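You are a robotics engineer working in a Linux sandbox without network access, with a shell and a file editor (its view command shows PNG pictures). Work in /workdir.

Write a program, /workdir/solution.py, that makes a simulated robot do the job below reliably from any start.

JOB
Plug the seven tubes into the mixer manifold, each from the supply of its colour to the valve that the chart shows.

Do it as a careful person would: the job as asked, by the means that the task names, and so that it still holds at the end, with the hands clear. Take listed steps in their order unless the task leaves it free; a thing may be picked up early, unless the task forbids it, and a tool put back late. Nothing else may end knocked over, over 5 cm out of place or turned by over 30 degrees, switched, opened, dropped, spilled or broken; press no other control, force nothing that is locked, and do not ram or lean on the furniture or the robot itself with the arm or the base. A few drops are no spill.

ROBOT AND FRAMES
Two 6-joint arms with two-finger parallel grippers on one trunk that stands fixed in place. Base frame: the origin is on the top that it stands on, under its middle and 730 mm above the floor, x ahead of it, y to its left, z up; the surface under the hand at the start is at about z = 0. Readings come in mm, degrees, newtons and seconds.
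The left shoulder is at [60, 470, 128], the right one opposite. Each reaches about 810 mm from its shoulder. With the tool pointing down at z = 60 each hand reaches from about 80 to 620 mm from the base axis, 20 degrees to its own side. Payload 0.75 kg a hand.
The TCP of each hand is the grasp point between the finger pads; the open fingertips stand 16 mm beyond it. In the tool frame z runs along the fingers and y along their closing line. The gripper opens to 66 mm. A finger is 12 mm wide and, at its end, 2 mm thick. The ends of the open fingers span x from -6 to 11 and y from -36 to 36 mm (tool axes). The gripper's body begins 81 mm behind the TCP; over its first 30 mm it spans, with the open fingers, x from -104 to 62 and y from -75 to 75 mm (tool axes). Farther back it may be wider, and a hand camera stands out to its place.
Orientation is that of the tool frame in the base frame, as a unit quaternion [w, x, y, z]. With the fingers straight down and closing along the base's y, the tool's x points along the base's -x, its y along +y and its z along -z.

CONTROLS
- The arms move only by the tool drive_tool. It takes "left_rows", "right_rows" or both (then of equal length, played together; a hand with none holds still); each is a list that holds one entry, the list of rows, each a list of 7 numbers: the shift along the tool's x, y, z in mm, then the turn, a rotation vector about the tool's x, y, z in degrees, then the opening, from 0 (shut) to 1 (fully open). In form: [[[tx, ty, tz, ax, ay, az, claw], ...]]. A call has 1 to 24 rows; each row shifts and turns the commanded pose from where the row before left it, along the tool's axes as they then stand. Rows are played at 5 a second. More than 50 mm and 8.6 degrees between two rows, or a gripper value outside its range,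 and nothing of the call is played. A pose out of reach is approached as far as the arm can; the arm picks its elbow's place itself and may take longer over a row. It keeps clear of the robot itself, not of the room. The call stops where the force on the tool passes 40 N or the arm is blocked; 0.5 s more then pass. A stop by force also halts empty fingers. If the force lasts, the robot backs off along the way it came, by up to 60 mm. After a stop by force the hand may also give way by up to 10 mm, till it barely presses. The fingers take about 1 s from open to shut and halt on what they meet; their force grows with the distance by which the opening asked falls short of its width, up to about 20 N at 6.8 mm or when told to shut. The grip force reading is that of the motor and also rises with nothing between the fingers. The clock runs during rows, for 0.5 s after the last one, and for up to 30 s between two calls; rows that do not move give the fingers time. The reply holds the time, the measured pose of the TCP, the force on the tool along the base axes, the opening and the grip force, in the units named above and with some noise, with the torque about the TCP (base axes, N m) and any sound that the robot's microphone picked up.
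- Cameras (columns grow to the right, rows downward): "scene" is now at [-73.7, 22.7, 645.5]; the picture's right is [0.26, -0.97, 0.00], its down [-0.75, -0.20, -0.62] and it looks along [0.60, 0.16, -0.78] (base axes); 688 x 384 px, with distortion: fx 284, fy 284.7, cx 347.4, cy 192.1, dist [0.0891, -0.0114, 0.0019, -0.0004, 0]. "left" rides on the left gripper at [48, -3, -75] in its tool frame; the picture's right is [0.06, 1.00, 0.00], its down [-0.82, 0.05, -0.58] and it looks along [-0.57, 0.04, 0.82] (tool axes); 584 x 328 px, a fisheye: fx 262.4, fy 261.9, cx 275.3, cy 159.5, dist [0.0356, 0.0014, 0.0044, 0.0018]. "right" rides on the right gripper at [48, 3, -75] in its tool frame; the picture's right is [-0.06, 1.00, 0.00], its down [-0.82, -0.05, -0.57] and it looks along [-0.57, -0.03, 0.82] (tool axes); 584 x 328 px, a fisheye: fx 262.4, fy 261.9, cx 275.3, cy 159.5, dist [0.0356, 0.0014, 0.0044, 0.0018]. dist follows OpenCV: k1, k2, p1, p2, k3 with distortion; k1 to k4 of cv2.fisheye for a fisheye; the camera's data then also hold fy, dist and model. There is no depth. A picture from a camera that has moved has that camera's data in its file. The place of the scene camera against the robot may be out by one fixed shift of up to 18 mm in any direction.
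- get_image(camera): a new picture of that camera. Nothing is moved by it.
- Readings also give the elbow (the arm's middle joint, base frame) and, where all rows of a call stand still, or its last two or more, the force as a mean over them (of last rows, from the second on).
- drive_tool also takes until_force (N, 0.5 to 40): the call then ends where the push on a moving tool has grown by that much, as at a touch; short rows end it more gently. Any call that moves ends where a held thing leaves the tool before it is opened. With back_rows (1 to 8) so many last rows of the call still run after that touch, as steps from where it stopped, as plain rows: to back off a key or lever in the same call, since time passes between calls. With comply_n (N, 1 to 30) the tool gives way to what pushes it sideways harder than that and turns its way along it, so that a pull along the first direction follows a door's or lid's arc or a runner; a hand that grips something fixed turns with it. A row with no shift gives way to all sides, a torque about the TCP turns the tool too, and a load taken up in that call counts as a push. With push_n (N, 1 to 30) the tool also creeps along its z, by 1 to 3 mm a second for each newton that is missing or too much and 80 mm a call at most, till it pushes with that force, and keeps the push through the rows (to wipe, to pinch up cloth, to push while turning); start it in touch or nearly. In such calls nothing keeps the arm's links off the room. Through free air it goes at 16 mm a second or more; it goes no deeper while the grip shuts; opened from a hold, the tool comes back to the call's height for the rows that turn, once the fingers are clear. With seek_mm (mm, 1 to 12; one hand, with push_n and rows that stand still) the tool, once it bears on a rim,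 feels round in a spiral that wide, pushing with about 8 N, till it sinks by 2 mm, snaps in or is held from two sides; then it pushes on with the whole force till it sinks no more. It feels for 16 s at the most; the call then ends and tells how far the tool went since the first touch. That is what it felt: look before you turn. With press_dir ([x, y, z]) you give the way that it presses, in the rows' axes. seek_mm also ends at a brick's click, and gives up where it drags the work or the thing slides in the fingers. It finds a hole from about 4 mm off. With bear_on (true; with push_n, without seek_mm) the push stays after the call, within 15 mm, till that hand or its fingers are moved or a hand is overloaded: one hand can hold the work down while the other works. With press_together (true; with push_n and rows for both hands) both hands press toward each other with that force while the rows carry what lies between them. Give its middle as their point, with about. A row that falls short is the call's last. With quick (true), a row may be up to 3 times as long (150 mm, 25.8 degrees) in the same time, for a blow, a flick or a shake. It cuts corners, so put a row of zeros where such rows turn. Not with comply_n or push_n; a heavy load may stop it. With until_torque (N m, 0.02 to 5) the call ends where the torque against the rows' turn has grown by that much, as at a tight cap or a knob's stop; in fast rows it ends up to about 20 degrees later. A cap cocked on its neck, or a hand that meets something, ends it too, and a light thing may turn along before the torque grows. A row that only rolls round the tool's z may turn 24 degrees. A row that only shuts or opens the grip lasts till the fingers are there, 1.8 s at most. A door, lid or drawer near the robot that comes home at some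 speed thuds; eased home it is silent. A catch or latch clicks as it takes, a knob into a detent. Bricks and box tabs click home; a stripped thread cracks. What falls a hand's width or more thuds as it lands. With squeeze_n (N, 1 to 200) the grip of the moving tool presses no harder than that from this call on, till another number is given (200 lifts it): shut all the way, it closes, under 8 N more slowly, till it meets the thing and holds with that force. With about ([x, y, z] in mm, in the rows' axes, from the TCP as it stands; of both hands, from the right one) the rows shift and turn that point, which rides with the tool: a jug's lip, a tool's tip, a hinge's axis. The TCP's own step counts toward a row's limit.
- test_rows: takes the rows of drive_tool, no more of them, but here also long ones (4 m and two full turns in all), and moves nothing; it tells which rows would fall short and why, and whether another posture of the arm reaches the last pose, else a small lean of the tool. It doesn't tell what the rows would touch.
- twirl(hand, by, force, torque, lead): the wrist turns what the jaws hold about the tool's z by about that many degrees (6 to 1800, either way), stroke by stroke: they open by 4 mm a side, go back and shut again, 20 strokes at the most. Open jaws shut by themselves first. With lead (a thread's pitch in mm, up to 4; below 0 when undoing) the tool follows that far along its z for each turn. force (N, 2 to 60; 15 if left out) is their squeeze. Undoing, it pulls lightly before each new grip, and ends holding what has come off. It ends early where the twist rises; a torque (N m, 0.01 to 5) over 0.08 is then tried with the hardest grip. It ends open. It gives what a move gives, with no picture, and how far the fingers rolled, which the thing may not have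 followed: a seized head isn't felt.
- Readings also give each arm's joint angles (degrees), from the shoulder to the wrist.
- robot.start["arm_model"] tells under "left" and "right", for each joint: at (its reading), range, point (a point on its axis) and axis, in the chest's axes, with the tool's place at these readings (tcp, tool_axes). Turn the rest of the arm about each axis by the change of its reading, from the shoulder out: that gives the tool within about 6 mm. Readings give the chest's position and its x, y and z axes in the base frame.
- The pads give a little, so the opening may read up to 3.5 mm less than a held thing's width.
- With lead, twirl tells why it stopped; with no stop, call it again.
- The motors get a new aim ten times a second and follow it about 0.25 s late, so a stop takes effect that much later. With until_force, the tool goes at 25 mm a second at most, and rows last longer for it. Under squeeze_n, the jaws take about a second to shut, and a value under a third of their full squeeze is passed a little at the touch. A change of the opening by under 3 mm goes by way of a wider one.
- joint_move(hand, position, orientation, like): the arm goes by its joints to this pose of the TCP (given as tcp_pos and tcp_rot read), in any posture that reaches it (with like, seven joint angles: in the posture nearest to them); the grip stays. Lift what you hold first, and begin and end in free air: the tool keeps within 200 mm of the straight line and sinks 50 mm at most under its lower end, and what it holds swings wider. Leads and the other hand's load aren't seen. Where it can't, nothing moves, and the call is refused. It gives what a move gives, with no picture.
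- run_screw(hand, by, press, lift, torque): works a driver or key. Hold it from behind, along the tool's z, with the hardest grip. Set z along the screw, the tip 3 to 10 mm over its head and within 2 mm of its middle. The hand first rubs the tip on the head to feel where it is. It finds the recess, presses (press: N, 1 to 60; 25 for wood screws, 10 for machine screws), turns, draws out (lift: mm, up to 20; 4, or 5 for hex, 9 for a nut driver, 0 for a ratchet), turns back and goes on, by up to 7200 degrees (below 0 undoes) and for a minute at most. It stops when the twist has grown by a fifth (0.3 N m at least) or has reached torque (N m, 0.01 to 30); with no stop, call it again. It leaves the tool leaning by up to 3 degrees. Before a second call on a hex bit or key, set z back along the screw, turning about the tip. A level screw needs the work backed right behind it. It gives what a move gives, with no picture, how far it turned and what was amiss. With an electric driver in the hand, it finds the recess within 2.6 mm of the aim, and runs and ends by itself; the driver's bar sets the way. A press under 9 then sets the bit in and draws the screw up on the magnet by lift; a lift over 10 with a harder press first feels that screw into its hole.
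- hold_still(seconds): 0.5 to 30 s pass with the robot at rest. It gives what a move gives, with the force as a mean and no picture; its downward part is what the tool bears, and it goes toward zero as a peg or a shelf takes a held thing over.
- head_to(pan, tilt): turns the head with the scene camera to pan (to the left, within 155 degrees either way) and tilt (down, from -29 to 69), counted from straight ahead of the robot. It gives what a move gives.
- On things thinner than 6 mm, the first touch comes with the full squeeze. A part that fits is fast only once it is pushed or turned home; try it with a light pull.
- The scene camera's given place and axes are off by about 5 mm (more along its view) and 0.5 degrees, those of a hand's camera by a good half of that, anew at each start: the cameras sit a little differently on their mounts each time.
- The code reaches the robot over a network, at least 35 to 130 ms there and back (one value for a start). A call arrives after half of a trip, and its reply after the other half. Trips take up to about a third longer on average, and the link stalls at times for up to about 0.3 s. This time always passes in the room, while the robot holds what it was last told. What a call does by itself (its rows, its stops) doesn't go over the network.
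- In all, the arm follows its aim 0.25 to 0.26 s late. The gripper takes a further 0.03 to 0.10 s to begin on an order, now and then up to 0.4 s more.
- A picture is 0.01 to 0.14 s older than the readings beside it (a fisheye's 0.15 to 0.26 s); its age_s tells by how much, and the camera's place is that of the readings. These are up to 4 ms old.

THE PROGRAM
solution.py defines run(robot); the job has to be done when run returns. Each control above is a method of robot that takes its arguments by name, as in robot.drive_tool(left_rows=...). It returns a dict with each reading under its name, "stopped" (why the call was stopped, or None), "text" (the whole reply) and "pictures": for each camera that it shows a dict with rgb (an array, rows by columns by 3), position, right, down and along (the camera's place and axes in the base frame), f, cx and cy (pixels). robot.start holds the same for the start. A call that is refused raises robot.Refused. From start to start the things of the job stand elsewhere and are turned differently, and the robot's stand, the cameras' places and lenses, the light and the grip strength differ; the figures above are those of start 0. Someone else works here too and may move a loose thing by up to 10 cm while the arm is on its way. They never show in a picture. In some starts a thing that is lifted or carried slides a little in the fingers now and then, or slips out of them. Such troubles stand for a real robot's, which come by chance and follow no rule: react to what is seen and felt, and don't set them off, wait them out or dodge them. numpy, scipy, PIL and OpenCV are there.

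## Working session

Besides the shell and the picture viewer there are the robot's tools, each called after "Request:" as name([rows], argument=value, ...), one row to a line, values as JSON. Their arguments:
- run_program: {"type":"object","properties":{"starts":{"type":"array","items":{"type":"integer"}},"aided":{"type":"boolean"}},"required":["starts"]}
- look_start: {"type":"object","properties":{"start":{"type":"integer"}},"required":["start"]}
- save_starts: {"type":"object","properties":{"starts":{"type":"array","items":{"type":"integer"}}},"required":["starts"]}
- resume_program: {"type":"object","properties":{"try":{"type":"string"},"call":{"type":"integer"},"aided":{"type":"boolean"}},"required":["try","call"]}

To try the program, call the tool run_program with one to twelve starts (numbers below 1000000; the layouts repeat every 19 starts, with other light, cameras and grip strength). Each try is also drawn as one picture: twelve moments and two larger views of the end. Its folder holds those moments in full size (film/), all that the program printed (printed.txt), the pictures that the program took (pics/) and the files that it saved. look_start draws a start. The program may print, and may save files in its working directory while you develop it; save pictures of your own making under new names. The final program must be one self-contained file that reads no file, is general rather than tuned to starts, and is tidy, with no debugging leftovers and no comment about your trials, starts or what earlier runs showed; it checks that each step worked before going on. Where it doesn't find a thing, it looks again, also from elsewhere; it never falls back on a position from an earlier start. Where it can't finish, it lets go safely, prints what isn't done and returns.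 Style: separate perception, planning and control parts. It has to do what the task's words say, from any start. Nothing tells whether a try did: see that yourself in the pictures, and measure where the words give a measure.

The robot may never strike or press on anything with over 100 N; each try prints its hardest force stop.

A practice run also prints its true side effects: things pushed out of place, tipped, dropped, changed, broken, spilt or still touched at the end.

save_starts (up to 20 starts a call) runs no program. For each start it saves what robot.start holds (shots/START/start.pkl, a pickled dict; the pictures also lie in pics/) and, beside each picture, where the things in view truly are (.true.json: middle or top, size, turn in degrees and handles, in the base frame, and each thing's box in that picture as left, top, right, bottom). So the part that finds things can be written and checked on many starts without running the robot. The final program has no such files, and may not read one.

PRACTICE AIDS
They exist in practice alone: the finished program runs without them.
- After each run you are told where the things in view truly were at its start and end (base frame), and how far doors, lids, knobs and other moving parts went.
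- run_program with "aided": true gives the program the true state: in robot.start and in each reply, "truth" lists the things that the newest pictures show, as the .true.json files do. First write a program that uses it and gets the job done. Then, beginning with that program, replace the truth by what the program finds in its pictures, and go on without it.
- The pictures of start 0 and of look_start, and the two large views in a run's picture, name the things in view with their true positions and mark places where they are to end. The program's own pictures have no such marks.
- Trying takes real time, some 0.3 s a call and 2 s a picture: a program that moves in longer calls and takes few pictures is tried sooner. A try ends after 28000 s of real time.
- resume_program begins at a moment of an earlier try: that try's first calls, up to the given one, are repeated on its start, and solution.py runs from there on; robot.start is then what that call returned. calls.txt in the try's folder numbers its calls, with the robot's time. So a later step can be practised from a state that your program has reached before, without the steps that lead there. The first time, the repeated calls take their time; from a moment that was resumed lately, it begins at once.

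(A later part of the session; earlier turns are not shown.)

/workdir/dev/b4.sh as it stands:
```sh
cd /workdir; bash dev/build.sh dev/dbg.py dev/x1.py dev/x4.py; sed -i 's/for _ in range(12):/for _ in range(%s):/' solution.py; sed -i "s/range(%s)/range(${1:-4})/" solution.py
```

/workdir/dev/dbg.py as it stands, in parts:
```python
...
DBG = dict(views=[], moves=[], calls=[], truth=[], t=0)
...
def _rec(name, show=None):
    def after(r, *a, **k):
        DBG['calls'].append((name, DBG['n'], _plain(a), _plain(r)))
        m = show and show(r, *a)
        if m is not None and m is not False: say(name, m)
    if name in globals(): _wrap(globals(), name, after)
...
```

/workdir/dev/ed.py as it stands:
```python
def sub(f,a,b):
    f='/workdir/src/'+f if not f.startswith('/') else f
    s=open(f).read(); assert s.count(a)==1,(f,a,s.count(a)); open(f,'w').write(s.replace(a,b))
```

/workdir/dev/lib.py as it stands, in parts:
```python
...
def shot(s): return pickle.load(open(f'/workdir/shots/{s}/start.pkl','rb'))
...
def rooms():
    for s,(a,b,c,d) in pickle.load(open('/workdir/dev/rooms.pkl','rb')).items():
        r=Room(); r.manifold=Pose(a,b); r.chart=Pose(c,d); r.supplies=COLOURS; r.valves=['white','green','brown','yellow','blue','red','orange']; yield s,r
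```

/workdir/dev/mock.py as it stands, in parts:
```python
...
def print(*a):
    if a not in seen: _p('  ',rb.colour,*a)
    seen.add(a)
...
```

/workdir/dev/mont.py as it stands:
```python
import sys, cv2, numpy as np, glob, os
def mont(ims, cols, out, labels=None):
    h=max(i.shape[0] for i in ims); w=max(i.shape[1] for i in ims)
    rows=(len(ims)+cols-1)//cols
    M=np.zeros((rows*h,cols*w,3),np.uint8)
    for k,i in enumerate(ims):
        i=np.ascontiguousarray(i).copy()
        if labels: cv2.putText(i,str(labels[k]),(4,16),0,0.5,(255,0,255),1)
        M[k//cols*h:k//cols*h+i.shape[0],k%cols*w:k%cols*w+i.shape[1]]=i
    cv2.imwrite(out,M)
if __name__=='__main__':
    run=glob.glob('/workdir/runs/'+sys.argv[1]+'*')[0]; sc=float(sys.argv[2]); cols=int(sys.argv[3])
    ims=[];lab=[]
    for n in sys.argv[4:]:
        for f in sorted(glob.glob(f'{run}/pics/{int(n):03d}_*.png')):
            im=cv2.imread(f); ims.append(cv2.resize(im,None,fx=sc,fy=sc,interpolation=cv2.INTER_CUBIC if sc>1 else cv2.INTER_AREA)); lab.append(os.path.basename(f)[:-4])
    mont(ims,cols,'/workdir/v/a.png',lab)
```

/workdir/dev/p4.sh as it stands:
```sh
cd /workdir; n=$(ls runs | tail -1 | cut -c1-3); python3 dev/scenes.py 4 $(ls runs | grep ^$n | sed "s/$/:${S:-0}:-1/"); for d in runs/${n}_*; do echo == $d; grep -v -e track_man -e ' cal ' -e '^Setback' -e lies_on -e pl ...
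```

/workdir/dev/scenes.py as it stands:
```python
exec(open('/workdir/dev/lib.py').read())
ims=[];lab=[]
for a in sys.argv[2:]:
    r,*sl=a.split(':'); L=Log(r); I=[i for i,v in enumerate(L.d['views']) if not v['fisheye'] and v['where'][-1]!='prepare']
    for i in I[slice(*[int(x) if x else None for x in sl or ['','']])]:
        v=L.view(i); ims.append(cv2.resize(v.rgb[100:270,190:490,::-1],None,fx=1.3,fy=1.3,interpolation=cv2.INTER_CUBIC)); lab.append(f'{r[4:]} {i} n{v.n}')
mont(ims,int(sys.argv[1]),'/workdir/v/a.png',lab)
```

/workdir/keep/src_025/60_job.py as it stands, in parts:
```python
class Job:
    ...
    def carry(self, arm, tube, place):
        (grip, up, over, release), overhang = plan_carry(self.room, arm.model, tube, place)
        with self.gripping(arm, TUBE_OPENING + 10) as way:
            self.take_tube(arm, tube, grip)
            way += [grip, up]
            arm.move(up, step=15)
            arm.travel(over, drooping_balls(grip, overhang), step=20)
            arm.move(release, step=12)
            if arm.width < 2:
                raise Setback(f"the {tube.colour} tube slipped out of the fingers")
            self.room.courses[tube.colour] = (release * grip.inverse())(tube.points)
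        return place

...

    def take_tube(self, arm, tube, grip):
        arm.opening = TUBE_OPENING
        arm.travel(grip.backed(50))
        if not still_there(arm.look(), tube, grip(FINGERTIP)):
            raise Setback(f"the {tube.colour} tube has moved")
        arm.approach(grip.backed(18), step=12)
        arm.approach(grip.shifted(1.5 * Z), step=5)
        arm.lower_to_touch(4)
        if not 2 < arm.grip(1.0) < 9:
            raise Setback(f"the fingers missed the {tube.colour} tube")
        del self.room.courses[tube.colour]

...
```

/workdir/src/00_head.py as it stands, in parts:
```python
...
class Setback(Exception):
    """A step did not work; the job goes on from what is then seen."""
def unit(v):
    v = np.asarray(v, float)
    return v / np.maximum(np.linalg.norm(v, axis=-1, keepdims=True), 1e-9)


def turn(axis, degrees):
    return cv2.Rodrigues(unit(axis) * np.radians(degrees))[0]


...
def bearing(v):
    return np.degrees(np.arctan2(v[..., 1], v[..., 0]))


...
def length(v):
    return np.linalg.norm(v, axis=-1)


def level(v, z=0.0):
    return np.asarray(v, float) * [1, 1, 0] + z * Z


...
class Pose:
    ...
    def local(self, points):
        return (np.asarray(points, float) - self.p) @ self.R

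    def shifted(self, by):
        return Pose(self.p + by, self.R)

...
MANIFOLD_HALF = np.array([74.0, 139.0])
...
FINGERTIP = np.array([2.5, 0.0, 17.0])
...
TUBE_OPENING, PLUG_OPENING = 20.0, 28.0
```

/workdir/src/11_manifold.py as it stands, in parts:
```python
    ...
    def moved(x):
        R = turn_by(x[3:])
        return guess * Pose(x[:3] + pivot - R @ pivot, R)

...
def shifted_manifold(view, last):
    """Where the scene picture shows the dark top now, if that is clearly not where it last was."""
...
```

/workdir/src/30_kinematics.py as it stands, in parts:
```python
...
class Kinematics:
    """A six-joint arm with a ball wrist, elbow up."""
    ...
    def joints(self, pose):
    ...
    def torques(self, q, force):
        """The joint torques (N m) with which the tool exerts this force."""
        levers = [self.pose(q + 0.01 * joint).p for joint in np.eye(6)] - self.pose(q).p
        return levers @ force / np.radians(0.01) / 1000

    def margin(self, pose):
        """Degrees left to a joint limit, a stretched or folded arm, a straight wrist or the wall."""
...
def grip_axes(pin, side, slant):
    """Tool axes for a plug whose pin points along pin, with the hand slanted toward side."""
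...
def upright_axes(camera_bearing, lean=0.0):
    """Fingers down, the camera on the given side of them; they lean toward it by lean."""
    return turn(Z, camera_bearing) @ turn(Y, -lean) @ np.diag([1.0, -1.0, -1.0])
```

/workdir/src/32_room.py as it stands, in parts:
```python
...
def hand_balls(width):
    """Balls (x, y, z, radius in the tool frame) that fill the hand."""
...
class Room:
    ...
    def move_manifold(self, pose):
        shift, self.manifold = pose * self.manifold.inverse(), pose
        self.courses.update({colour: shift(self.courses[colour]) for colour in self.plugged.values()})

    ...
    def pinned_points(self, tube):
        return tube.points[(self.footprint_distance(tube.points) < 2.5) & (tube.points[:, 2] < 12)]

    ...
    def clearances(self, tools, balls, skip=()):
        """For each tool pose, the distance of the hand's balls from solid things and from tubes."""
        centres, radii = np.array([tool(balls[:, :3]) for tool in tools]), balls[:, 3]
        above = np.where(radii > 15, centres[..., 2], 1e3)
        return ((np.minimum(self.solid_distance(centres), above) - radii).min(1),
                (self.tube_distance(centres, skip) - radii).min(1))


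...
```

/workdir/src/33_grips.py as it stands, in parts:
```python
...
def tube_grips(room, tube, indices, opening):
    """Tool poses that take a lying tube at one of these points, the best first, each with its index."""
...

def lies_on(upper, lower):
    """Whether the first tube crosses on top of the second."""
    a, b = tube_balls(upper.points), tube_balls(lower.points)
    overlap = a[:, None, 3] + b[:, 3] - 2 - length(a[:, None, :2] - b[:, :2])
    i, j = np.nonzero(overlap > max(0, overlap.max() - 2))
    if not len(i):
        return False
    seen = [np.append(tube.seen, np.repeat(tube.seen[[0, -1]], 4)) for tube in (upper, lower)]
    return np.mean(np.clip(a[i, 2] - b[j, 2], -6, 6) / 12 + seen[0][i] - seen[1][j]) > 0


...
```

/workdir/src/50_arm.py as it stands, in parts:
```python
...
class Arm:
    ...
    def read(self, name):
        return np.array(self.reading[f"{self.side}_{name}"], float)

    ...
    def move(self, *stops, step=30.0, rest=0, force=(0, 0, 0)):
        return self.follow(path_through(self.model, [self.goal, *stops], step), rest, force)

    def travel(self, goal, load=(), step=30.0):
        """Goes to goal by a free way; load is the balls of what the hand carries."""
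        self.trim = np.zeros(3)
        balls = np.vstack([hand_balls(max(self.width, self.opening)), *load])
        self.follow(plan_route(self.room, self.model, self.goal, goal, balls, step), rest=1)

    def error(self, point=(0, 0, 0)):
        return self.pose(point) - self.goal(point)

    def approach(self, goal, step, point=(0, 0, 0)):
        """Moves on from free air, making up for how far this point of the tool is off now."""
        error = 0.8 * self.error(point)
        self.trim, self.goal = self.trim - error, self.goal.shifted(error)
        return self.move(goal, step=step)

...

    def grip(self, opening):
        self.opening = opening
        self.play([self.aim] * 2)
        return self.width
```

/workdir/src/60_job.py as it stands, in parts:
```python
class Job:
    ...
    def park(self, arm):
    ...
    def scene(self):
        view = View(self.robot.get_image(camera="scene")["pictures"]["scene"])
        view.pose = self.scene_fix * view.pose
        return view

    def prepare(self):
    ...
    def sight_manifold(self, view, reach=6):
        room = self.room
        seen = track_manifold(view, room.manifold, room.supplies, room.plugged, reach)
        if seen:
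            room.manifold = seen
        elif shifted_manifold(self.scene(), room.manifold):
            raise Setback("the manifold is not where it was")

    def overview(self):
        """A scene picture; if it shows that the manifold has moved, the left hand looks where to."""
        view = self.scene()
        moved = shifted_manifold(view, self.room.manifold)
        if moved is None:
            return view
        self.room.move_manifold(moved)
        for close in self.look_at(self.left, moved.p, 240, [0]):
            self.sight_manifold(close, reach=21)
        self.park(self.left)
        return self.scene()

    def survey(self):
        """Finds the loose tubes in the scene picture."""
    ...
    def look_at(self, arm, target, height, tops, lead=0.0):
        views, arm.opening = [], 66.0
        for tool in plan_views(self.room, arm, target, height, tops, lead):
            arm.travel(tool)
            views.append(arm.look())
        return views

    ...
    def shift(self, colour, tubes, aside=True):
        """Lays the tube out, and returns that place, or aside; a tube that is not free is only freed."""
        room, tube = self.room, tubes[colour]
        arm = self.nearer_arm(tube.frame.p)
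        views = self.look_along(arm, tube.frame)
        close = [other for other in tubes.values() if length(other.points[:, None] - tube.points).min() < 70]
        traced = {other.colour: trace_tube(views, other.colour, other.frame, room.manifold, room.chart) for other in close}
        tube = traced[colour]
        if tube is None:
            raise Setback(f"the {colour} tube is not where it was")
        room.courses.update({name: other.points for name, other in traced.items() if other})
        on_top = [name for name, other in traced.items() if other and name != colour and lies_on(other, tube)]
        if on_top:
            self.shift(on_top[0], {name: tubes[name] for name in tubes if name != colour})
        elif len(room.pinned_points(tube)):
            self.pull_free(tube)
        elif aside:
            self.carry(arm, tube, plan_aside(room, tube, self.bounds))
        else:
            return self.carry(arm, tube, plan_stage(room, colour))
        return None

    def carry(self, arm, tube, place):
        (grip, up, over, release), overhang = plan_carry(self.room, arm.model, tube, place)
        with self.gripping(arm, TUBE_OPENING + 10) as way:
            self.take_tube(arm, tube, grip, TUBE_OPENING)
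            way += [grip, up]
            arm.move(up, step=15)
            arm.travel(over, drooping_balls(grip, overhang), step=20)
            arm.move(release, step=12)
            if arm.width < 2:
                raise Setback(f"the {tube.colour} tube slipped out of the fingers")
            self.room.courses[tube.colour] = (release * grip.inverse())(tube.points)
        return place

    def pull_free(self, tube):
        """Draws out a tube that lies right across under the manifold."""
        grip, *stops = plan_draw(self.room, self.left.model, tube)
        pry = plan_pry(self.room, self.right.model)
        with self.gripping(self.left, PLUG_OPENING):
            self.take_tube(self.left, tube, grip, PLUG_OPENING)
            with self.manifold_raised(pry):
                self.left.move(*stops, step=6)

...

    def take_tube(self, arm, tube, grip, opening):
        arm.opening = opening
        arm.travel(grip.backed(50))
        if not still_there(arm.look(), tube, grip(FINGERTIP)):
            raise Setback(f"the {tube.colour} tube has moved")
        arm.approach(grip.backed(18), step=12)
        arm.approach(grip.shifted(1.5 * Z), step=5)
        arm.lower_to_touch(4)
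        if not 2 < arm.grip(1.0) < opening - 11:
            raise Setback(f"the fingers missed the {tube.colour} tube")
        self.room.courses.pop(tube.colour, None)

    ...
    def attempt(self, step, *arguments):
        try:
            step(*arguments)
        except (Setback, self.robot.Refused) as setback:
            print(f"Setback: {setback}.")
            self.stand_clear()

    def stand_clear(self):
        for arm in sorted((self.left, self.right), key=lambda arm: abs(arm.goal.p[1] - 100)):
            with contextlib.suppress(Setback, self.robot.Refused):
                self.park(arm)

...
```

```bash
cd /workdir; cp -r src keep/src_033; cat src/11_manifold.py src/13_tubes.py; cat dev/ed.py; diff keep/src_025/50_arm.py src/50_arm.py; diff keep/src_025/33_grips.py src/33_grips.py | head -60
```

```text
# ---- The manifold ----

def find_manifold(view):
    """Searches the whole table for the two rows of rings; None if they are not in view."""
    step = 2.0
    grid = level_grid((60, 720), (-400, 640), MANIFOLD_HEIGHT, step)
    uv = view.project(grid)
    top = sample(blur(view.rgb, 0.6), uv)
    radius = np.hypot(*np.mgrid[-10:11, -10:11]) * step
    ring = blur((radius > HOLE_RADIUS) & (radius < RING_RADIUS), 0.7)
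    light = np.log(top.max(-1) + 15)
    match = np.pad(cv2.matchTemplate(light, ring, cv2.TM_CCOEFF_NORMED), 10)
    match = blur(cv2.dilate(np.clip(match, 0, 1) ** 3 * sample(view.clear, uv), np.ones((3, 3))), 0.8)
    best, pose = 2.5, None
    for yaw in np.arange(-90, 90, 1.5):
        R = turn(Z, yaw)
        offsets = np.round(SOCKETS.reshape(-1, 3) @ R.T / step).astype(int)
        votes = sum(np.roll(match, (-i, -j), (0, 1)) for i, j, _ in offsets)
        if votes.max() > best:
            best, pose = votes.max(), Pose(grid[np.unravel_index(votes.argmax(), votes.shape)], R)
    if pose is None:
        return None
    colourful = np.ptp(ring_colours(view, pose), axis=-1).mean(-1)
    if colourful[VALVE] > colourful[SUPPLY]:
        pose = Pose(pose.p, pose.R @ turn(Z, 180))
    return fit_manifold(view, pose, (), (15.0, 0.4))


def ring_colours(view, pose):
    return np.median(view.at(view.balanced, pose(SOCKETS[:, :, None] + 9.5 * heading(np.arange(0, 360, 20)))), axis=2)


def track_manifold(view, guess, supplies, taken, reach):
    """Finds the manifold in a hand's picture within reach of a guess; colours tell the rings apart."""
    spokes = heading(np.arange(22.5, 360, 45))
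    spots = SOCKETS[:, :, None] + np.multiply.outer([10.5, 17.5], spokes)[:, None, None]
    paints = np.array([[PAINTS[name] for name in supplies], [PAINTS["white"]] * 7])[:, :, None]
    shifts = level_grid((-reach, reach + 1), (-reach, reach + 1), 0, 3).reshape(-1, 3)
    wide = (-1, 0, 1) if reach > 15 else (0,)
    best, pose = 0.0, None
    for rise, yaw in product(wide, wide):
        turned = guess * Pose(10.0 * rise * Z, turn(Z, 4 * yaw))
        uv = view.project(turned(spots[:, None] + shifts[:, None, None, None]))
        ring, ground = sample(view.balanced, uv) + 0.05
        seen = sample(view.clear, uv).min(0)
        match = np.clip(np.log(ring.max(-1) / ground.max(-1)), -0.3, 0.5) * ramp(angle_between(ring, paints), 22, 8)
        scores = ((match - 0.15) * seen).sum((1, 2, 3))
        if scores.max() > best:
            best, pose = scores.max(), Pose(turned(shifts[scores.argmax()]), turned.R)
    for slack in ((20.0, 6.0),) * 2 if reach > 15 else ((3.0, 0.3),):
        pose = pose and fit_manifold(view, pose, taken, slack)
    return pose


def ring_outline(taken):
    """Points on the rings' borders, with the directions that lead from ring to dark."""
    points, outward = [], []
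    for socket in np.ndindex(2, 7):
        spokes = heading(np.arange(0, 360, 10))
        points.append(SOCKETS[socket] + RING_RADIUS * spokes)
        outward.append(spokes)
        if socket not in taken:
            points.append(SOCKETS[socket] + HOLE_RADIUS * spokes[::3])
            outward.append(-spokes[::3])
    return np.concatenate(points), np.concatenate(outward)


def fit_manifold(view, guess, taken, slack):
    """Fits the ring borders near a guess; slack is how far (mm, degrees) that is trusted."""
    points, outward = ring_outline(taken)
    rgb = blur(view.rgb, 0.6)
    light = rgb.max(-1) + 0.5 * np.maximum(rgb[..., 0] - rgb[..., 2], 0)

    def profile(pose, base, offsets):
        uv = view.project(pose(base[..., None, :] + offsets[:, None] * outward[:, None]))
        return uv, sample(light, uv), sample(view.clear, uv).min(-1) > 0.99

    shifts = level_grid((-3, 4), (-3, 4), 0, 1.5).reshape(-1, 3)
    _, values, seen = profile(guess, points + shifts[:, None], np.array([-2.0, 2.0]))
    contrast = np.clip(np.log((values[..., 0] + 10) / (values[..., 1] + 10)), -0.3, 0.5)
    x = np.append(shifts[(contrast * seen).sum(-1).argmax()], np.zeros(3))
    pivot = points[seen.any(0)].mean(0) if seen.any() else np.zeros(3)

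    def moved(x):
        R = turn_by(x[3:])
        return guess * Pose(x[:3] + pivot - R @ pivot, R)

    rows = np.arange(len(points))
    for span in (4.0, 3.0, 2.5, 2.5):
        uv, values, seen = profile(moved(x), points, np.linspace(-span, span, 21))
        fall = values[:, :-2] - values[:, 2:]
        k = fall[:, 1:-1].argmax(1) + 1
        a, b, c = fall[rows, k - 1], fall[rows, k], fall[rows, k + 1]
        part = np.clip(0.5 * (a - c) / np.minimum(a - 2 * b + c, -1e-3), -1, 1)
        edge = uv[rows, k + 1] + part[:, None] * (uv[rows, k + 2] - uv[rows, k]) / 2
        along = view.project(moved(x)(points + np.cross(Z, outward))) - uv[:, 10]
        normal = unit(along[:, ::-1] * [1, -1])
        good = seen & (values[:, :3].mean(1) > 1.25 * values[:, -3:].mean(1) + 8)
        if good.sum() < 25:
            return None

        def misfit(x):
            return ((view.project(moved(x)(points[good])) - edge[good]) * normal[good]).sum(1)

        def residuals(x):
            r, soft = misfit(x), span / 5
            return np.concatenate([np.sign(r) * soft * np.sqrt(np.log1p((r / soft) ** 2)),
                                   x[:3] / slack[0], x[3:] / slack[1]])

        x = least_squares(residuals, x, max_nfev=25).x
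    agree = np.sum(np.abs(misfit(x)) < 0.9)
    return moved(x) if agree >= max(25, 0.25 * seen.sum()) else None


def shifted_manifold(view, last):
    """Where the scene picture shows the dark top now, if that is clearly not where it last was."""
    rim = np.array([(x, y, 0) for x, y in product(np.linspace(-1, 1, 9), np.linspace(-1, 1, 13)) if 1 in (abs(x), abs(y))])
    inside, outside = (rim * np.append(MANIFOLD_HALF + margin, 0) for margin in (-7, 9))
    dark = ramp(view.balanced.min(-1), 0.7, 0.45)

    def scores(R, places):
        inner, outer = (view.at(dark, places[:, None] + points @ R.T) for points in (inside, outside))
        return (inner - 0.5 * outer).mean(1)

    best, pose = scores(last.R, last.p + level_grid((-6, 7), (-6, 7), 0, 3).reshape(-1, 3)).max() + 0.1, None
    places = last.p + level_grid((-120, 121), (-120, 121), 0, 4).reshape(-1, 3)
    for yaw in range(-30, 31, 3):
        found = scores(turn(Z, yaw) @ last.R, places)
        if found.max() > best:
            best, pose = found.max(), Pose(places[found.argmax()], turn(Z, yaw) @ last.R)
    return pose


def hole_contrasts(view, manifold):
    """For each socket, how much darker its middle is than the ring all round it."""
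    middles = SOCKETS[:, :, None] + level_grid((-3, 4), (-3, 4), 0, 1).reshape(-1, 3)
    spots = manifold(middles[..., None, :] + np.multiply.outer([1.5, 7], heading(np.arange(0, 360, 30)))[:, None, None, None])
    hole, ring = view.at(view.balanced.max(-1), spots) + 0.02
    return ((1 - hole.mean(-1) / ring.min(-1)) * view.sees(spots[1]).all(-1)).max(-1)


# ---- Loose tubes ----

@dataclass
class Tube:
    """Points every 2 mm from plug to plug, and how well each was seen."""
    colour: str
    points: np.ndarray
    seen: np.ndarray

    def direction(self, i):
        return unit(self.points[min(i + 7, len(self.points) - 1)] - self.points[max(i - 7, 0)])

    @property
    def frame(self):
        a, b = self.points[[0, -1]]
        return Pose(level(self.points.mean(0)), turn(Z, bearing(b - a)))


def straightest_run(points, weights):
    """The frame of the tube-long strip that holds the most of these table points."""
    best, frame = 0.0, None
    for angle in range(-90, 90, 3):
        R = turn(Z, angle)
        local = (points @ R)[:, :2]
        corner = local.min(0) - 12
        cells = np.round((local - corner) / 4).astype(int)
        found = np.zeros(cells.max(0) + 4)
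        np.maximum.at(found, tuple(cells.T), weights)
        found = ndimage.maximum_filter1d(found, 5, axis=1) + 0.2 * found
        runs = ndimage.uniform_filter1d(found, 65, axis=0, mode="constant")
        if runs.max() > best:
            middle = corner + 4 * np.array(np.unravel_index(runs.argmax(), runs.shape))
            best, frame = runs.max(), Pose(R @ np.append(middle, 0), R)
    return frame


def tube_tint(view, colour, manifold, chart):
    """The colour's picture without what is printed on the chart and the manifold."""
    def rectangle(pose, xs, ys):
        corners = [(xs[i], ys[j], 0) for i, j in ((0, 0), (0, 1), (1, 1), (1, 0), (0, 0))]
        return pose(np.concatenate([np.linspace(a, b, 12) for a, b in zip(corners, corners[1:])]))

    margin = 4 if view.fisheye else 14
    outlines = [rectangle(chart, (8 - margin, CHART_LENGTH), np.add(CHART_SIDES, (-margin, margin)))]
    outlines += list(manifold(SOCKETS[SUPPLY, :, None] + (RING_RADIUS + margin / 2) * heading(np.arange(0, 360, 30))))
    if colour == "white":
        outlines.append(rectangle(manifold, *np.outer(MANIFOLD_HALF + margin, (-1, 1))))
    tint = view.tints[colour].copy()
    for outline in outlines:
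        cv2.fillPoly(tint, [np.clip(view.project(outline), -1e4, 1e4).astype(np.int32)], 0)
    return blur(tint, 1.5 if view.fisheye else 0.5)


def trace_tube(views, colour, frame, manifold, chart):
    """Follows a tube near the x axis of frame; two views or more also give its height."""
    heights = np.arange(3, 52, 2.0) if len(views) > 1 else [5.0]
    cells = frame(np.stack(np.meshgrid(np.arange(-200, 201, 2.0), np.arange(-45, 46, 1.0), heights,
                                       indexing="ij"), -1))
    tints = [tube_tint(view, colour, manifold, chart) for view in views]

    def evidence(points):
        seen = np.array([view.sees(points) for view in views])
        tint = np.array([view.at(tint, points) for view, tint in zip(views, tints)])
        return np.where(seen, tint, 1).min(0) * np.sqrt(seen.mean(0))

    gains = evidence(cells) - 0.002 * cells[..., 2]
    bend = -np.hypot(*np.meshgrid([0.1, 0, 0.1], [0.06, 0, 0.06]))
    for i in range(1, len(gains)):
        gains[i] += ndimage.grey_dilation(gains[i - 1], structure=bend, mode="nearest")
    places = np.stack(np.indices(gains.shape[1:]), -1)
    path, cost = [], 0
    for gain, slab in zip(gains[::-1], cells[::-1]):
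        place = np.unravel_index((gain - cost).argmax(), gain.shape)
        path.append(slab[place])
        jump = np.abs(places - place)
        cost = length(jump * [0.06, 0.1]) + 1e3 * (jump.max(-1) > 1)
    path = ndimage.gaussian_filter1d(np.array(path[::-1]), 3, axis=0, mode="nearest")
    along = np.append(0, np.cumsum(length(np.diff(path, axis=0))))
    path = np.column_stack([np.interp(np.arange(0, along[-1], 2.0), along, c) for c in path.T])

    seen = evidence(path)
    broad = np.minimum(*(evidence(path + side * frame.R[:, 1]) for side in (-4.5, 4.5)))
    count = int(PLUG_SPACING / 2)
    total = np.append(0, np.cumsum(np.minimum(seen, 0.5)))
    plugs = ndimage.uniform_filter1d(broad, 11)
    first = max(range(6, len(path) - count - 7),
                key=lambda i: total[i + count + 6] - total[i - 5] + 8 * (plugs[i] + plugs[i + count]))
    part = slice(first, first + count + 1)
    return Tube(colour, path[part], seen[part]) if np.mean(seen[part] > 0.2) > 0.2 else None


def find_tube(view, colour, manifold, chart):
    grid = level_grid((-20, 780), (-420, 630), 5.0, 2.0).reshape(-1, 3)
    tint = view.at(tube_tint(view, colour, manifold, chart) * view.clear, grid)
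    marked = tint > 0.15
    if marked.sum() < 30:
        return None
    return trace_tube([view], colour, straightest_run(grid[marked], tint[marked]), manifold, chart)


def still_there(view, tube, spot):
    """Whether a close picture shows the tube near spot where it was traced."""
    points = tube.points[(length(tube.points - spot) < 35) & view.sees(tube.points) & (tube.seen > 0.1)]
    return np.sum(view.at(cv2.dilate(view.tints[tube.colour], np.ones((11, 11))), points) > 0.25) > 0.5 * len(points)
def sub(f,a,b):
    f='/workdir/src/'+f if not f.startswith('/') else f
    s=open(f).read(); assert s.count(a)==1,(f,a,s.count(a)); open(f,'w').write(s.replace(a,b))
19c19
<         self.offsets, self.sense, self.trim = np.zeros(6), np.zeros(6), np.zeros(3)
---
>         self.offsets, self.sense, self.trim, self.force = np.zeros(6), np.zeros(6), np.zeros(3), np.zeros(3)
77c77
<         self.aim, self.goal, self.trim = self.reported, self.pose, np.zeros(3)
---
>         self.aim, self.goal, self.trim, self.force = self.reported, self.pose, np.zeros(3), np.zeros(3)
82c82,83
<     def follow(self, path, rest=0, force=None):
---
>     def follow(self, path, rest=0, force=(0, 0, 0)):
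>         """Follows true poses, while the force that the tool exerts changes evenly to the given one."""
84c85
<         for pose in path:
---
>         for pose, push in zip(path, np.linspace(self.force, force, len(path) + 1)[1:]):
87,89c88
<             command = q - self.offsets + self.SAG + self.PLAY * self.sense
<             if force is not None:
<                 command += self.GIVE * self.model.torques(q, force)
---
>             command = q - self.offsets + self.SAG + self.PLAY * self.sense + self.GIVE * self.model.torques(q, push)
92c91
<         self.goal = path[-1]
---
>         self.goal, self.force = path[-1], force
95,96c94,95
<     def move(self, *stops, step=30.0, rest=0):
<         return self.follow(path_through(self.model, [self.goal, *stops], step), rest)
---
>     def move(self, *stops, step=30.0, rest=0, force=(0, 0, 0)):
>         return self.follow(path_through(self.model, [self.goal, *stops], step), rest, force)
117,125d115
< 
<     def haul(self, path):
<         """Follows a path against a load, pulling ever harder while the tool lags, up to about 30 N."""
<         force = np.zeros(3)
<         for pose in path + path[-1:] * 4:
<             lag = pose.p - self.pose.p
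<             most = force @ unit(lag) + (3 if length(self.read("contact_force")) < 29 else -2)
<             force = np.clip(2 * (length(lag) - 12), 0, np.clip(most, 3, 28)) * unit(lag)
<             self.follow([pose.shifted(-max(length(lag) - 8, 0) * unit(lag))], force=force)
83,85c83,84
< def tube_grips(room, tube, off_middle=0):
<     """Tool poses that take a lying tube, the best first, each with the index of its point."""
<     middle = len(tube.points) // 2
---
> def tube_grips(room, tube, indices, opening):
>     """Tool poses that take a lying tube at one of these points, the best first, each with its index."""
87c86
<     for i in range(middle - 48, middle + 49, 3):
---
>     for i in indices:
92,95c91,93
<             grips.append((Pose(tips - R @ FINGERTIP + np.abs(R[2]) @ [5, TUBE_OPENING / 3, 0] * Z, R), i))
<             costs.append(0.25 * abs(abs(i - middle) - off_middle) + 0.15 * abs(lean) + 0.4 * abs(tilt)
<                          + 20 * (tube.seen[i] < 0.3))
<     balls = np.vstack([hand_balls(TUBE_OPENING), np.append(FINGERTIP - 4 * Z, 6)])
---
>             grips.append((Pose(tips - R @ FINGERTIP + np.abs(R[2]) @ [5, opening / 3, 0] * Z, R), i))
>             costs.append(0.25 * abs(i - np.mean(indices)) + 0.15 * abs(lean) + 0.4 * abs(tilt) + 20 * (tube.seen[i] < 0.3))
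>     balls = np.vstack([hand_balls(opening), np.append(FINGERTIP - 4 * Z, 6)])
110c108
<     for grip, i in tube_grips(room, tube):
---
>     for grip, i in tube_grips(room, tube, range(12, len(tube.points) - 11, 3), TUBE_OPENING):
122,144c120,140
< def plan_pull(room, model, tube, holder):
<     """For a pinned tube: where to press the manifold, a grip, and a path that draws the tube out.
< 
<     The gripped end is swung round till it points away from the manifold, so that the other plug
<     can slide along its side, and is drawn upward at a slant, which takes weight off the tube.
<     """
<     under = room.pinned_points(tube)
<     away = unit(level(under.mean(0) - room.manifold.p))
<     draw = 30 - room.footprint_distance(under).min()
<     far_side = np.clip(-150 * away @ room.manifold.R[:, :2], 12 - MANIFOLD_HALF, MANIFOLD_HALF - 12)
<     R = upright_axes(180)
<     press = leant_into_reach(holder, Pose(room.manifold(np.append(far_side, 0)) - R @ FINGERTIP, R))
<     for grip, i in tube_grips(room, tube, off_middle=45):
<         pivot = level(under[length(under - grip.p).argmax()])
<         radius = level(tube.points[i] - pivot)
<         swing = wrap(bearing(away) - bearing(radius))
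<         path = [grip.swung(pivot, part * swing).shifted((20 + 0.25 * part * length(radius)) * Z)
<                 for part in np.linspace(0, 1, 36)]
<         path += [path[-1].shifted(far * unit(away + Z)) for far in np.arange(4, draw, 4)]
<         path = [leant_into_reach(model, pose) for pose in path]
<         if (press and all(path) and can_approach(model, grip) and room.clearances(path, hand_balls(6))[0].min() > -2
<                 and np.abs(np.diff([model.joints(pose) for pose in path], axis=0)).max() < 90):
<             return press, grip, path
---
> def plan_pry(room, model):
>     """The open right hand with its lower fingertip under the manifold's right side."""
>     R = room.manifold.R @ turn(X, -35) @ np.column_stack([-X, Z, Y])
>     pry = Pose(level(room.manifold((5 - MANIFOLD_HALF[1]) * Y)) - R @ (FINGERTIP - 36 * Y), R)
>     if not can_approach(model, pry):
>         raise Setback("the manifold cannot be raised")
>     return pry
> 
> 
> def plan_draw(room, model, tube):
>     """A grip on the front end of a tube under the manifold, and stops that draw it out to the right."""
```

```bash
cd /workdir; cp keep/src_025/50_arm.py src/50_arm.py; python3 - <<'E'
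exec(open('dev/ed.py').read())
import re
def cut(f,a,b,new=''):
    p='/workdir/src/'+f; s=open(p).read(); i=s.index(a); j=s.index(b,i); open(p,'w').write(s[:i]+new+s[j:])
cut('50_arm.py','    def haul','    def grip')
cut('33_grips.py','def plan_pry','def lies_on','''def plan_push(room, model, shift):
    """The open hand with both fingertips on the end of the manifold from which it can be slid by shift."""
    way = unit(shift)
    tips = level(room.manifold.p - (MANIFOLD_HALF[1] + 5) * way, 21)
    for R in [grip_axes(-Z, -way, slant) for slant in (48, 36, 24, 12, 0)] + [upright_axes(bearing(-way))]:
        touch = Pose(tips - R @ FINGERTIP, R)
        tools = [touch.shifted(far * way + up * Z) for far, up in product((-15, length(shift) + 25), (0, 40))]
        balls = hand_balls(66)
        if min(map(model.margin, tools)) > 4 and room.clearances(tools, balls[balls[:, 3] > 25])[0].min() > 10:
            return touch
    raise Setback("the manifold cannot be slid")


''')
sub('33_grips.py','def tube_grips(room, tube, indices, opening):\n    """Tool poses that take a lying tube at one of these points, the best first, each with its index."""\n','def tube_grips(room, tube):\n    """Tool poses that take a lying tube, the best first, each with the index of its point."""\n    middle = len(tube.points) // 2\n')
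sub('33_grips.py','for i in indices:','for i in range(middle - 48, middle + 49, 3):')
sub('33_grips.py','[5, opening / 3, 0]','[5, TUBE_OPENING / 3, 0]')
sub('33_grips.py','abs(i - np.mean(indices))','abs(i - middle)')
sub('33_grips.py','hand_balls(opening)','hand_balls(TUBE_OPENING)')
sub('33_grips.py','tube_grips(room, tube, range(12, len(tube.points) - 11, 3), TUBE_OPENING)','tube_grips(room, tube)')
cut('60_job.py','    def pull_free','    def take_tube','''    def roll_off(self, tube):
        """Slides the manifold off a tube, which rolls along under it at half its speed, and back."""
        room = self.room
        under = room.manifold.local(room.pinned_points(tube))[:, 1]
        side, home = np.sign(under.mean()), room.manifold.p
        self.slide_manifold(-side * min(2 * (MANIFOLD_HALF[1] - (side * under).min()) + 25, 170))
        back = room.manifold.local(home)[1]
        if abs(back) > 40:
            self.survey()
            self.slide_manifold(back)

    def slide_manifold(self, distance):
        """Pushes the manifold along its length, to the left for a positive distance."""
        room, arm = self.room, self.right if distance > 0 else self.left
        shift = distance * level(room.manifold.R[:, 1])
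        touch, gap = plan_push(room, arm.model, shift), -15 * unit(shift)
        self.stand_clear()
        arm.opening = 66.0
        arm.travel(touch.shifted(gap + 40 * Z))
        arm.approach(touch.shifted(gap), step=8)
        try:
            for _ in range(4):
                arm.approach(touch.shifted(shift), step=5)
                if length(arm.error()) < 5:
                    break
        finally:
            reached = arm.pose
            room.move_manifold(room.manifold.shifted(level(reached.p - touch.p)))
            arm.trim = np.zeros(3)
            arm.move(reached.shifted(gap), reached.shifted(gap + 40 * Z), step=8)
        self.park(arm)
        self.relocate(shifted_manifold(self.scene(), room.manifold) or room.manifold)

''')
sub('60_job.py','self.pull_free(tube)','self.roll_off(tube)')
sub('60_job.py','''        self.room.move_manifold(moved)
        for close in self.look_at(self.left, moved.p, 240, [0]):
            self.sight_manifold(close, reach=21)
        self.park(self.left)
        return self.scene()
''','''        self.relocate(moved)
        return self.scene()

    def relocate(self, guess):
        self.room.move_manifold(guess)
        for view in self.look_at(self.left, guess.p, 240, [0]):
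            self.sight_manifold(view, reach=21)
        self.park(self.left)
''')
sub('60_job.py','self.take_tube(arm, tube, grip, TUBE_OPENING)','self.take_tube(arm, tube, grip)')
sub('60_job.py','def take_tube(self, arm, tube, grip, opening):\n        arm.opening = opening','def take_tube(self, arm, tube, grip):\n        arm.opening = TUBE_OPENING')
sub('60_job.py','< opening - 11:','< 9:')
E
cat > dev/x4.py <<'E'
VERBOSE=('slide_manifold',)
@debugged
def run(robot):
    job=DBG['job']=Job(robot); job.prepare(); job.attempt(job.clear_manifold); job.survey()
_rec('plan_push', lambda r, room, m, s: 'shift %s touch %s z %s M %s %.0f' % (s, r.p, r.R[:, 2] * 10, room.manifold.p, bearing(room.manifold.R[:, 0])))
E
cat > dev/t17.py <<'E'
exec(open('/workdir/dev/lib.py').read())
K={s:Kinematics(shot(0),s) for s in('left','right')}
for s,room in rooms():
    if s not in (8,14,0,3): continue
    for d in (155,-155,60,-60):
        sh=d*room.manifold.R[:,1]; k=K['right' if d>0 else 'left']
        try:
            t=plan_push(room,k,sh); print(s,d,room.manifold.p.round(),t.p.round(),t.R[:,2],t.R[:,0],k.joints(t).round(),k.joints(t.shifted(sh)).round(),k.torques(k.joints(t),25*unit(sh)).round(1))
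        except Setback as e: print(s,d,e)
        room.manifold=room.manifold.shifted(sh)
E
python3 dev/t17.py
```

```text
0 155 the manifold cannot be slid
0 -155 [390. 327.  32.] [384. 474.  38.] [ 0. -0. -1.] [ 0.04 -1.    0.  ] [ -1.   5. 122.  -0.  52.  92.] [ 25.  11. 114.  -0.  55. 117.] [ 8.1 -0.1 -0.3  3.9 -0.1  0. ]
0 60 [396. 173.  32.] [402.  14.  31.] [-0.03  0.74 -0.67] [-0.03  0.67  0.74] [44. 38. 85. 62. 39. 87.] [ 49.  46.  70.  54.  39. 100.] [ 9.  -1.6 -5.   2.1  0.2  0. ]
0 -60 [394. 233.  32.] [387. 391.  31.] [ 0.03 -0.74 -0.67] [ 0.03 -0.67  0.74] [-12.  16. 125.  55.  64.  43.] [ -2.  16. 126.  61.  58.  47.] [8.1 0.4 1.6 2.  2.4 0. ]
8 155 the manifold cannot be slid
8 -155 [345. 353.  32.] [349. 494.  38.] [ 0.  0. -1.] [0.03 1.   0.  ] [ -5.  -0. 130.  -0.  51. -97.] [ 25.   3. 125.  -0.  52. -67.] [7.2 0.3 1.1 3.8 0.6 0. ]
8 60 [340. 198.  32.] [335.  40.  31.] [ 0.02  0.74 -0.67] [0.02 0.67 0.74] [53. 33. 95. 69. 27. 88.] [ 57.  41.  79.  56.  28. 105.] [ 6.5 -2.  -6.5  1.5  0.1  0. ]
8 -60 [342. 258.  32.] [346. 414.  33.] [-0.02 -0.59 -0.81] [-0.02 -0.81  0.59] [-12.   7. 131.  42.  59.  49.] [ -0.   6. 133.  47.  54.  55.] [7.2 0.6 2.3 2.6 2.7 0. ]
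14 155 the manifold cannot be slid
14 -155 [345. 341.  32.] [349. 483.  38.] [ 0.  0. -1.] [0.03 1.   0.  ] [ -3.  -0. 130.  -0.  51. -94.] [ 27.   4. 124.  -0.  52. -65.] [7.2 0.2 0.7 3.8 0.4 0. ]
14 60 [341. 186.  32.] [336.  28.  31.] [ 0.02  0.74 -0.67] [0.02 0.67 0.74] [52. 32. 97. 71. 28. 85.] [ 56.  40.  82.  59.  28. 102.] [ 6.6 -2.  -6.5  1.5  0.3  0. ]
14 -60 [343. 246.  32.] [347. 402.  33.] [-0.02 -0.59 -0.81] [-0.02 -0.81  0.59] [-10.   7. 131.  43.  58.  50.] [  2.   6. 133.  48.  52.  56.] [7.2 0.5 1.9 2.6 2.6 0. ]
```

```bash
cd /workdir; python3 - <<'E'
exec(open('dev/ed.py').read())
sub('33_grips.py','(48, 36, 24, 12, 0)','(42, 28, 14, 0)')
sub('33_grips.py','''        balls = hand_balls(66)
        if min(map(model.margin, tools)) > 4 and room.clearances(tools, balls[balls[:, 3] > 25])[0].min() > 10:''','''        if min(map(model.margin, tools)) > 4 and room.clearances(tools[:2], hand_balls(66))[0].min() > 5:''')
E
python3 dev/t17.py | grep 155; bash dev/b4.sh 3
```

```text
0 155 the manifold cannot be slid
0 -155 [390. 327.  32.] [384. 474.  38.] [ 0. -0. -1.] [ 0.04 -1.    0.  ] [ -1.   5. 122.  -0.  52.  92.] [ 25.  11. 114.  -0.  55. 117.] [ 8.1 -0.1 -0.3  3.9 -0.1  0. ]
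8 155 the manifold cannot be slid
8 -155 [345. 353.  32.] [349. 494.  38.] [ 0.  0. -1.] [0.03 1.   0.  ] [ -5.  -0. 130.  -0.  51. -97.] [ 25.   3. 125.  -0.  52. -67.] [7.2 0.3 1.1 3.8 0.6 0. ]
14 155 the manifold cannot be slid
14 -155 [345. 341.  32.] [349. 483.  38.] [ 0.  0. -1.] [0.03 1.   0.  ] [ -3.  -0. 130.  -0.  51. -94.] [ 27.   4. 124.  -0.  52. -65.] [7.2 0.2 0.7 3.8 0.4 0. ]
1814 solution.py
```

Request:
run_program(starts=[46,33], aided=true)

```text
start 46: the program ran to its end; ended at 110 s after 54 calls; force stops 0; side effects: none; picture: runs/034_start46/film.png
truly, at the start (base frame, mm): brown tube middle [220.0, 338.0, 6.0]; brown plug middle [109.0, 288.0, 7.0], turned 114.0 degrees; brown plug middle [331.0, 388.0, 8.0], turned 115.0 degrees; white tube middle [267.0, -118.0, 6.0]; white plug middle [160.0, -176.0, 7.0], turned 118.0 degrees; white plug middle [374.0, -58.0, 8.0], turned 120.0 degrees; yellow tube middle [409.0, 530.0, 5.0]; yellow plug middle [287.0, 522.0, 7.0], turned 94.0 degrees; yellow plug middle [531.0, 538.0, 7.0], turned 94.0 degrees; green tube middle [329.0, 115.0, 6.0]; green plug middle [207.0, 115.0, 21.0], turned 89.0 degrees; green plug middle [453.0, 115.0, 18.0], turned 94.0 degrees; orange tube middle [315.0, 374.0, 5.0]; orange plug middle [193.0, 379.0, 7.0], turned 88.0 degrees; orange plug middle [437.0, 369.0, 7.0], turned 88.0 degrees; blue tube middle [331.0, -79.0, 5.0]
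truly, at the end (base frame, mm): brown tube middle [220.0, 338.0, 6.0]; brown plug middle [109.0, 288.0, 7.0], turned 114.0 degrees; brown plug middle [331.0, 388.0, 8.0], turned 115.0 degrees; white tube middle [267.0, -118.0, 6.0]; white plug middle [160.0, -176.0, 7.0], turned 118.0 degrees; white plug middle [374.0, -58.0, 8.0], turned 120.0 degrees; yellow tube middle [409.0, 530.0, 5.0]; yellow plug middle [287.0, 522.0, 7.0], turned 94.0 degrees; yellow plug middle [531.0, 538.0, 7.0], turned 94.0 degrees; green tube middle [329.0, 115.0, 6.0]; green plug middle [207.0, 115.0, 21.0], turned 89.0 degrees; green plug middle [453.0, 115.0, 18.0], turned 94.0 degrees; orange tube middle [315.0, 374.0, 5.0]; orange plug middle [193.0, 379.0, 7.0], turned 88.0 degrees; orange plug middle [437.0, 369.0, 7.0], turned 88.0 degrees; blue tube middle [331.0, -79.0, 5.0]

start 33: the program ran to its end; ended at 195 s after 99 calls; force stops 0; side effects: none; picture: runs/034_start33/film.png
truly, at the start (base frame, mm): brown tube middle [288.0, 309.0, 30.0]; brown plug middle [224.0, 210.0, 11.0], turned 138.0 degrees; brown plug middle [355.0, 407.0, 11.0], turned 152.0 degrees; white tube middle [405.0, -131.0, 5.0]; white plug middle [284.0, -126.0, 7.0], turned 87.0 degrees; white plug middle [527.0, -137.0, 7.0], turned 87.0 degrees; yellow tube middle [307.0, 474.0, 5.0]; yellow plug middle [192.0, 433.0, 7.0], turned 110.0 degrees; yellow plug middle [422.0, 516.0, 7.0], turned 110.0 degrees; green tube middle [375.0, 18.0, 24.0]; green plug middle [266.0, 69.0, 43.0], turned 67.0 degrees; green plug middle [486.0, -30.0, 9.0], turned 69.0 degrees; orange tube middle [382.0, 397.0, 5.0]; orange plug middle [261.0, 406.0, 8.0], turned 84.0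 degrees; orange plug middle [504.0, 390.0, 7.0], turned 88.0 degrees; blue tube middle [362.0, 10.0, 4.0]
truly, at the end (base frame, mm): brown tube middle [408.0, 487.0, 7.0]; brown plug middle [291.0, 452.0, 8.0], turned -73.0 degrees; brown plug middle [526.0, 519.0, 8.0], turned -76.0 degrees; white tube middle [405.0, -131.0, 5.0]; white plug middle [284.0, -126.0, 7.0], turned 87.0 degrees; white plug middle [527.0, -137.0, 7.0], turned 87.0 degrees; yellow tube middle [307.0, 474.0, 5.0]; yellow plug middle [192.0, 433.0, 7.0], turned 110.0 degrees; yellow plug middle [422.0, 516.0, 7.0], turned 110.0 degrees; green tube middle [354.0, -33.0, 7.0]; green plug middle [251.0, -98.0, 8.0], turned -58.0 degrees; green plug middle [456.0, 33.0, 8.0], turned -57.0 degrees; orange tube middle [382.0, 397.0, 6.0]; orange plug middle [261.0, 406.0, 8.0], turned 85.0 degrees; orange plug middle [504.0, 390.0, 7.0], turned 88.0 degrees; blue tube middle [366.0, 35.0, 4.0]
```

```bash
cd /workdir; bash dev/p4.sh 1; python3 - <<'E'
exec(open('/workdir/dev/lib.py').read())
K=Kinematics(shot(0),'right'); print(K.lengths,K.crank,K.limits)
room=dict(rooms())[8]
for sl in (42,48,55):
  for flip in (0,180):
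    R=grip_axes(-Z,-Y,sl)@turn(Z,flip)
    for y in (30,150,200,230):
        t=Pose(np.array([340.,y,21])-R@FINGERTIP,R); print(sl,flip,y,K.joints(t).round(),round(K.margin(t)))
E
```

```text
== runs/034_start33
[81 154] plan_push shift [ 1.2 31.1 0. ] touch [339.8 26.5 32. ] z [ 0.3 6.7 -7.4] M [346. 183.6 33.3] -2
[82 159] l [280. 480. 330.] err [-3.5 -2.5 2.9] F [ 2.9 -0.5 2.2] w 65.7
[83 163] r [339.2 11.5 72. ] err [ 0.2 -2.1 -3.5] F [-3.4 -3.6 0.1] w 66.0
[84 165] r [339.2 11.5 32. ] err [ 0.7 -1. 1.4] F [0.6 0.2 1.6] w 66.0
[85 167] r [341. 57.6 32. ] err [ 25.9 -25.3 -11.8] F [ -4.5 -21.3 1.3] w 66.0
[86 169] r [341. 57.6 32. ] err [14.8 -9.2 -5.6] F [ -2.7 -21.6 0.4] w 66.0
[87 171] r [341. 57.6 32. ] err [13.3 -8.2 -5.3] F [ -0.7 -26. -1.5] w 66.0
[88 172] r [341. 57.6 32. ] err [-2.8 4.3 -3. ] F [ 0.5 -21.1 -2.7] w 66.0
[89 174] r [337.6 46.9 68.9] err [ 0.7 -2.7 -7.1] F [ 0.6 0.2 -2.8] w 66.0
[90 178] r [ 190. -330. 300.] err [-2.3 -3.8 1.2] F [ 0.6 0.1 -2.6] w 66.0
[93 186] l [359.4 192.2 189.1] err [-0.2 -0.5 -2.6] F [-2.7 3.5 -1.9] w 65.7
[95 188] l [359.4 250.4 188.2] err [-1.3 0.3 1.6] F [ 3.3 -2.3 1. ] w 65.7
[98 195] l [280. 480. 330.] err [-3.9 -2.3 3.5] F [-0.1 -0.5 -2.8] w 65.7
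[99 195] real 191.15808606147766
 
== runs/034_start46
[40 82]  the manifold cannot be slid [ 54.4 31.9 0. 56.7 9.8 111.2 51. ]
[46 94]  the manifold cannot be slid [ 54.3 31.9 0. 56.8 10. 111.2 50.9]
[52 105]  the manifold cannot be slid [ 54.5 31.4 0. 57.7 9.9 110.7 51.5]
[54 110] real 107.66596627235413
 
[305.9  299.94 199.82] 11.23584014247638 [[-175.  175.]
 [-104.   70.]
 [   2.  178.]
 [-175.  175.]
 [-105.  126.]
 [-175.  175.]]
42 0 30 [ 52.  31.  94.  54.  31. 100.] 21
42 0 150 [ 59.  49.  60.  34.  38. 129.] 21
42 0 200 [ 62.  63.  32.  25.  49. 141.] 6
42 0 230 [ 63.  74.  12.  21.  58. 148.] -14
42 180 30 [ 52.  31.  93.  53.  31. -79.] 21
42 180 150 [ 60.  50.  58.  33.  39. -50.] 20
42 180 200 [ 62.  65.  28.  24.  51. -37.] 2
42 180 230 [ 63.  73.  12.  21.  58. -32.] -14
48 0 30 [50. 31. 98. 72. 30. 82.] 20
48 0 150 [ 59.  48.  66.  48.  32. 115.] 22
48 0 200 [ 61.  59.  45.  36.  38. 130.] 11
48 0 230 [ 62.  75.  12.  26.  52. 144.] -14
48 180 30 [ 51.  31.  97.  70.  30. -96.] 20
48 180 150 [ 59.  48.  65.  46.  32. -64.] 22
48 180 200 [ 61.  59.  42.  34.  39. -48.] 11
48 180 230 [ 63.  75.  12.  26.  52. -36.] -14
55 0 30 [ 49.  32. 102.  91.  33.  62.] 23
55 0 150 [58. 47. 72. 69. 28. 93.] 18
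55 0 200 [ 60.  56.  53.  54.  30. 112.] 14
55 0 230 [ 62.  65.  36.  42.  35. 126.] 5
55 180 30 [  49.   32.  101.   90.   32. -117.] 22
55 180 150 [ 58.  47.  71.  68.  28. -85.] 18
55 180 200 [ 60.  57.  52.  52.  31. -66.] 13
55 180 230 [ 62.  66.  34.  41.  36. -52.] 4
```

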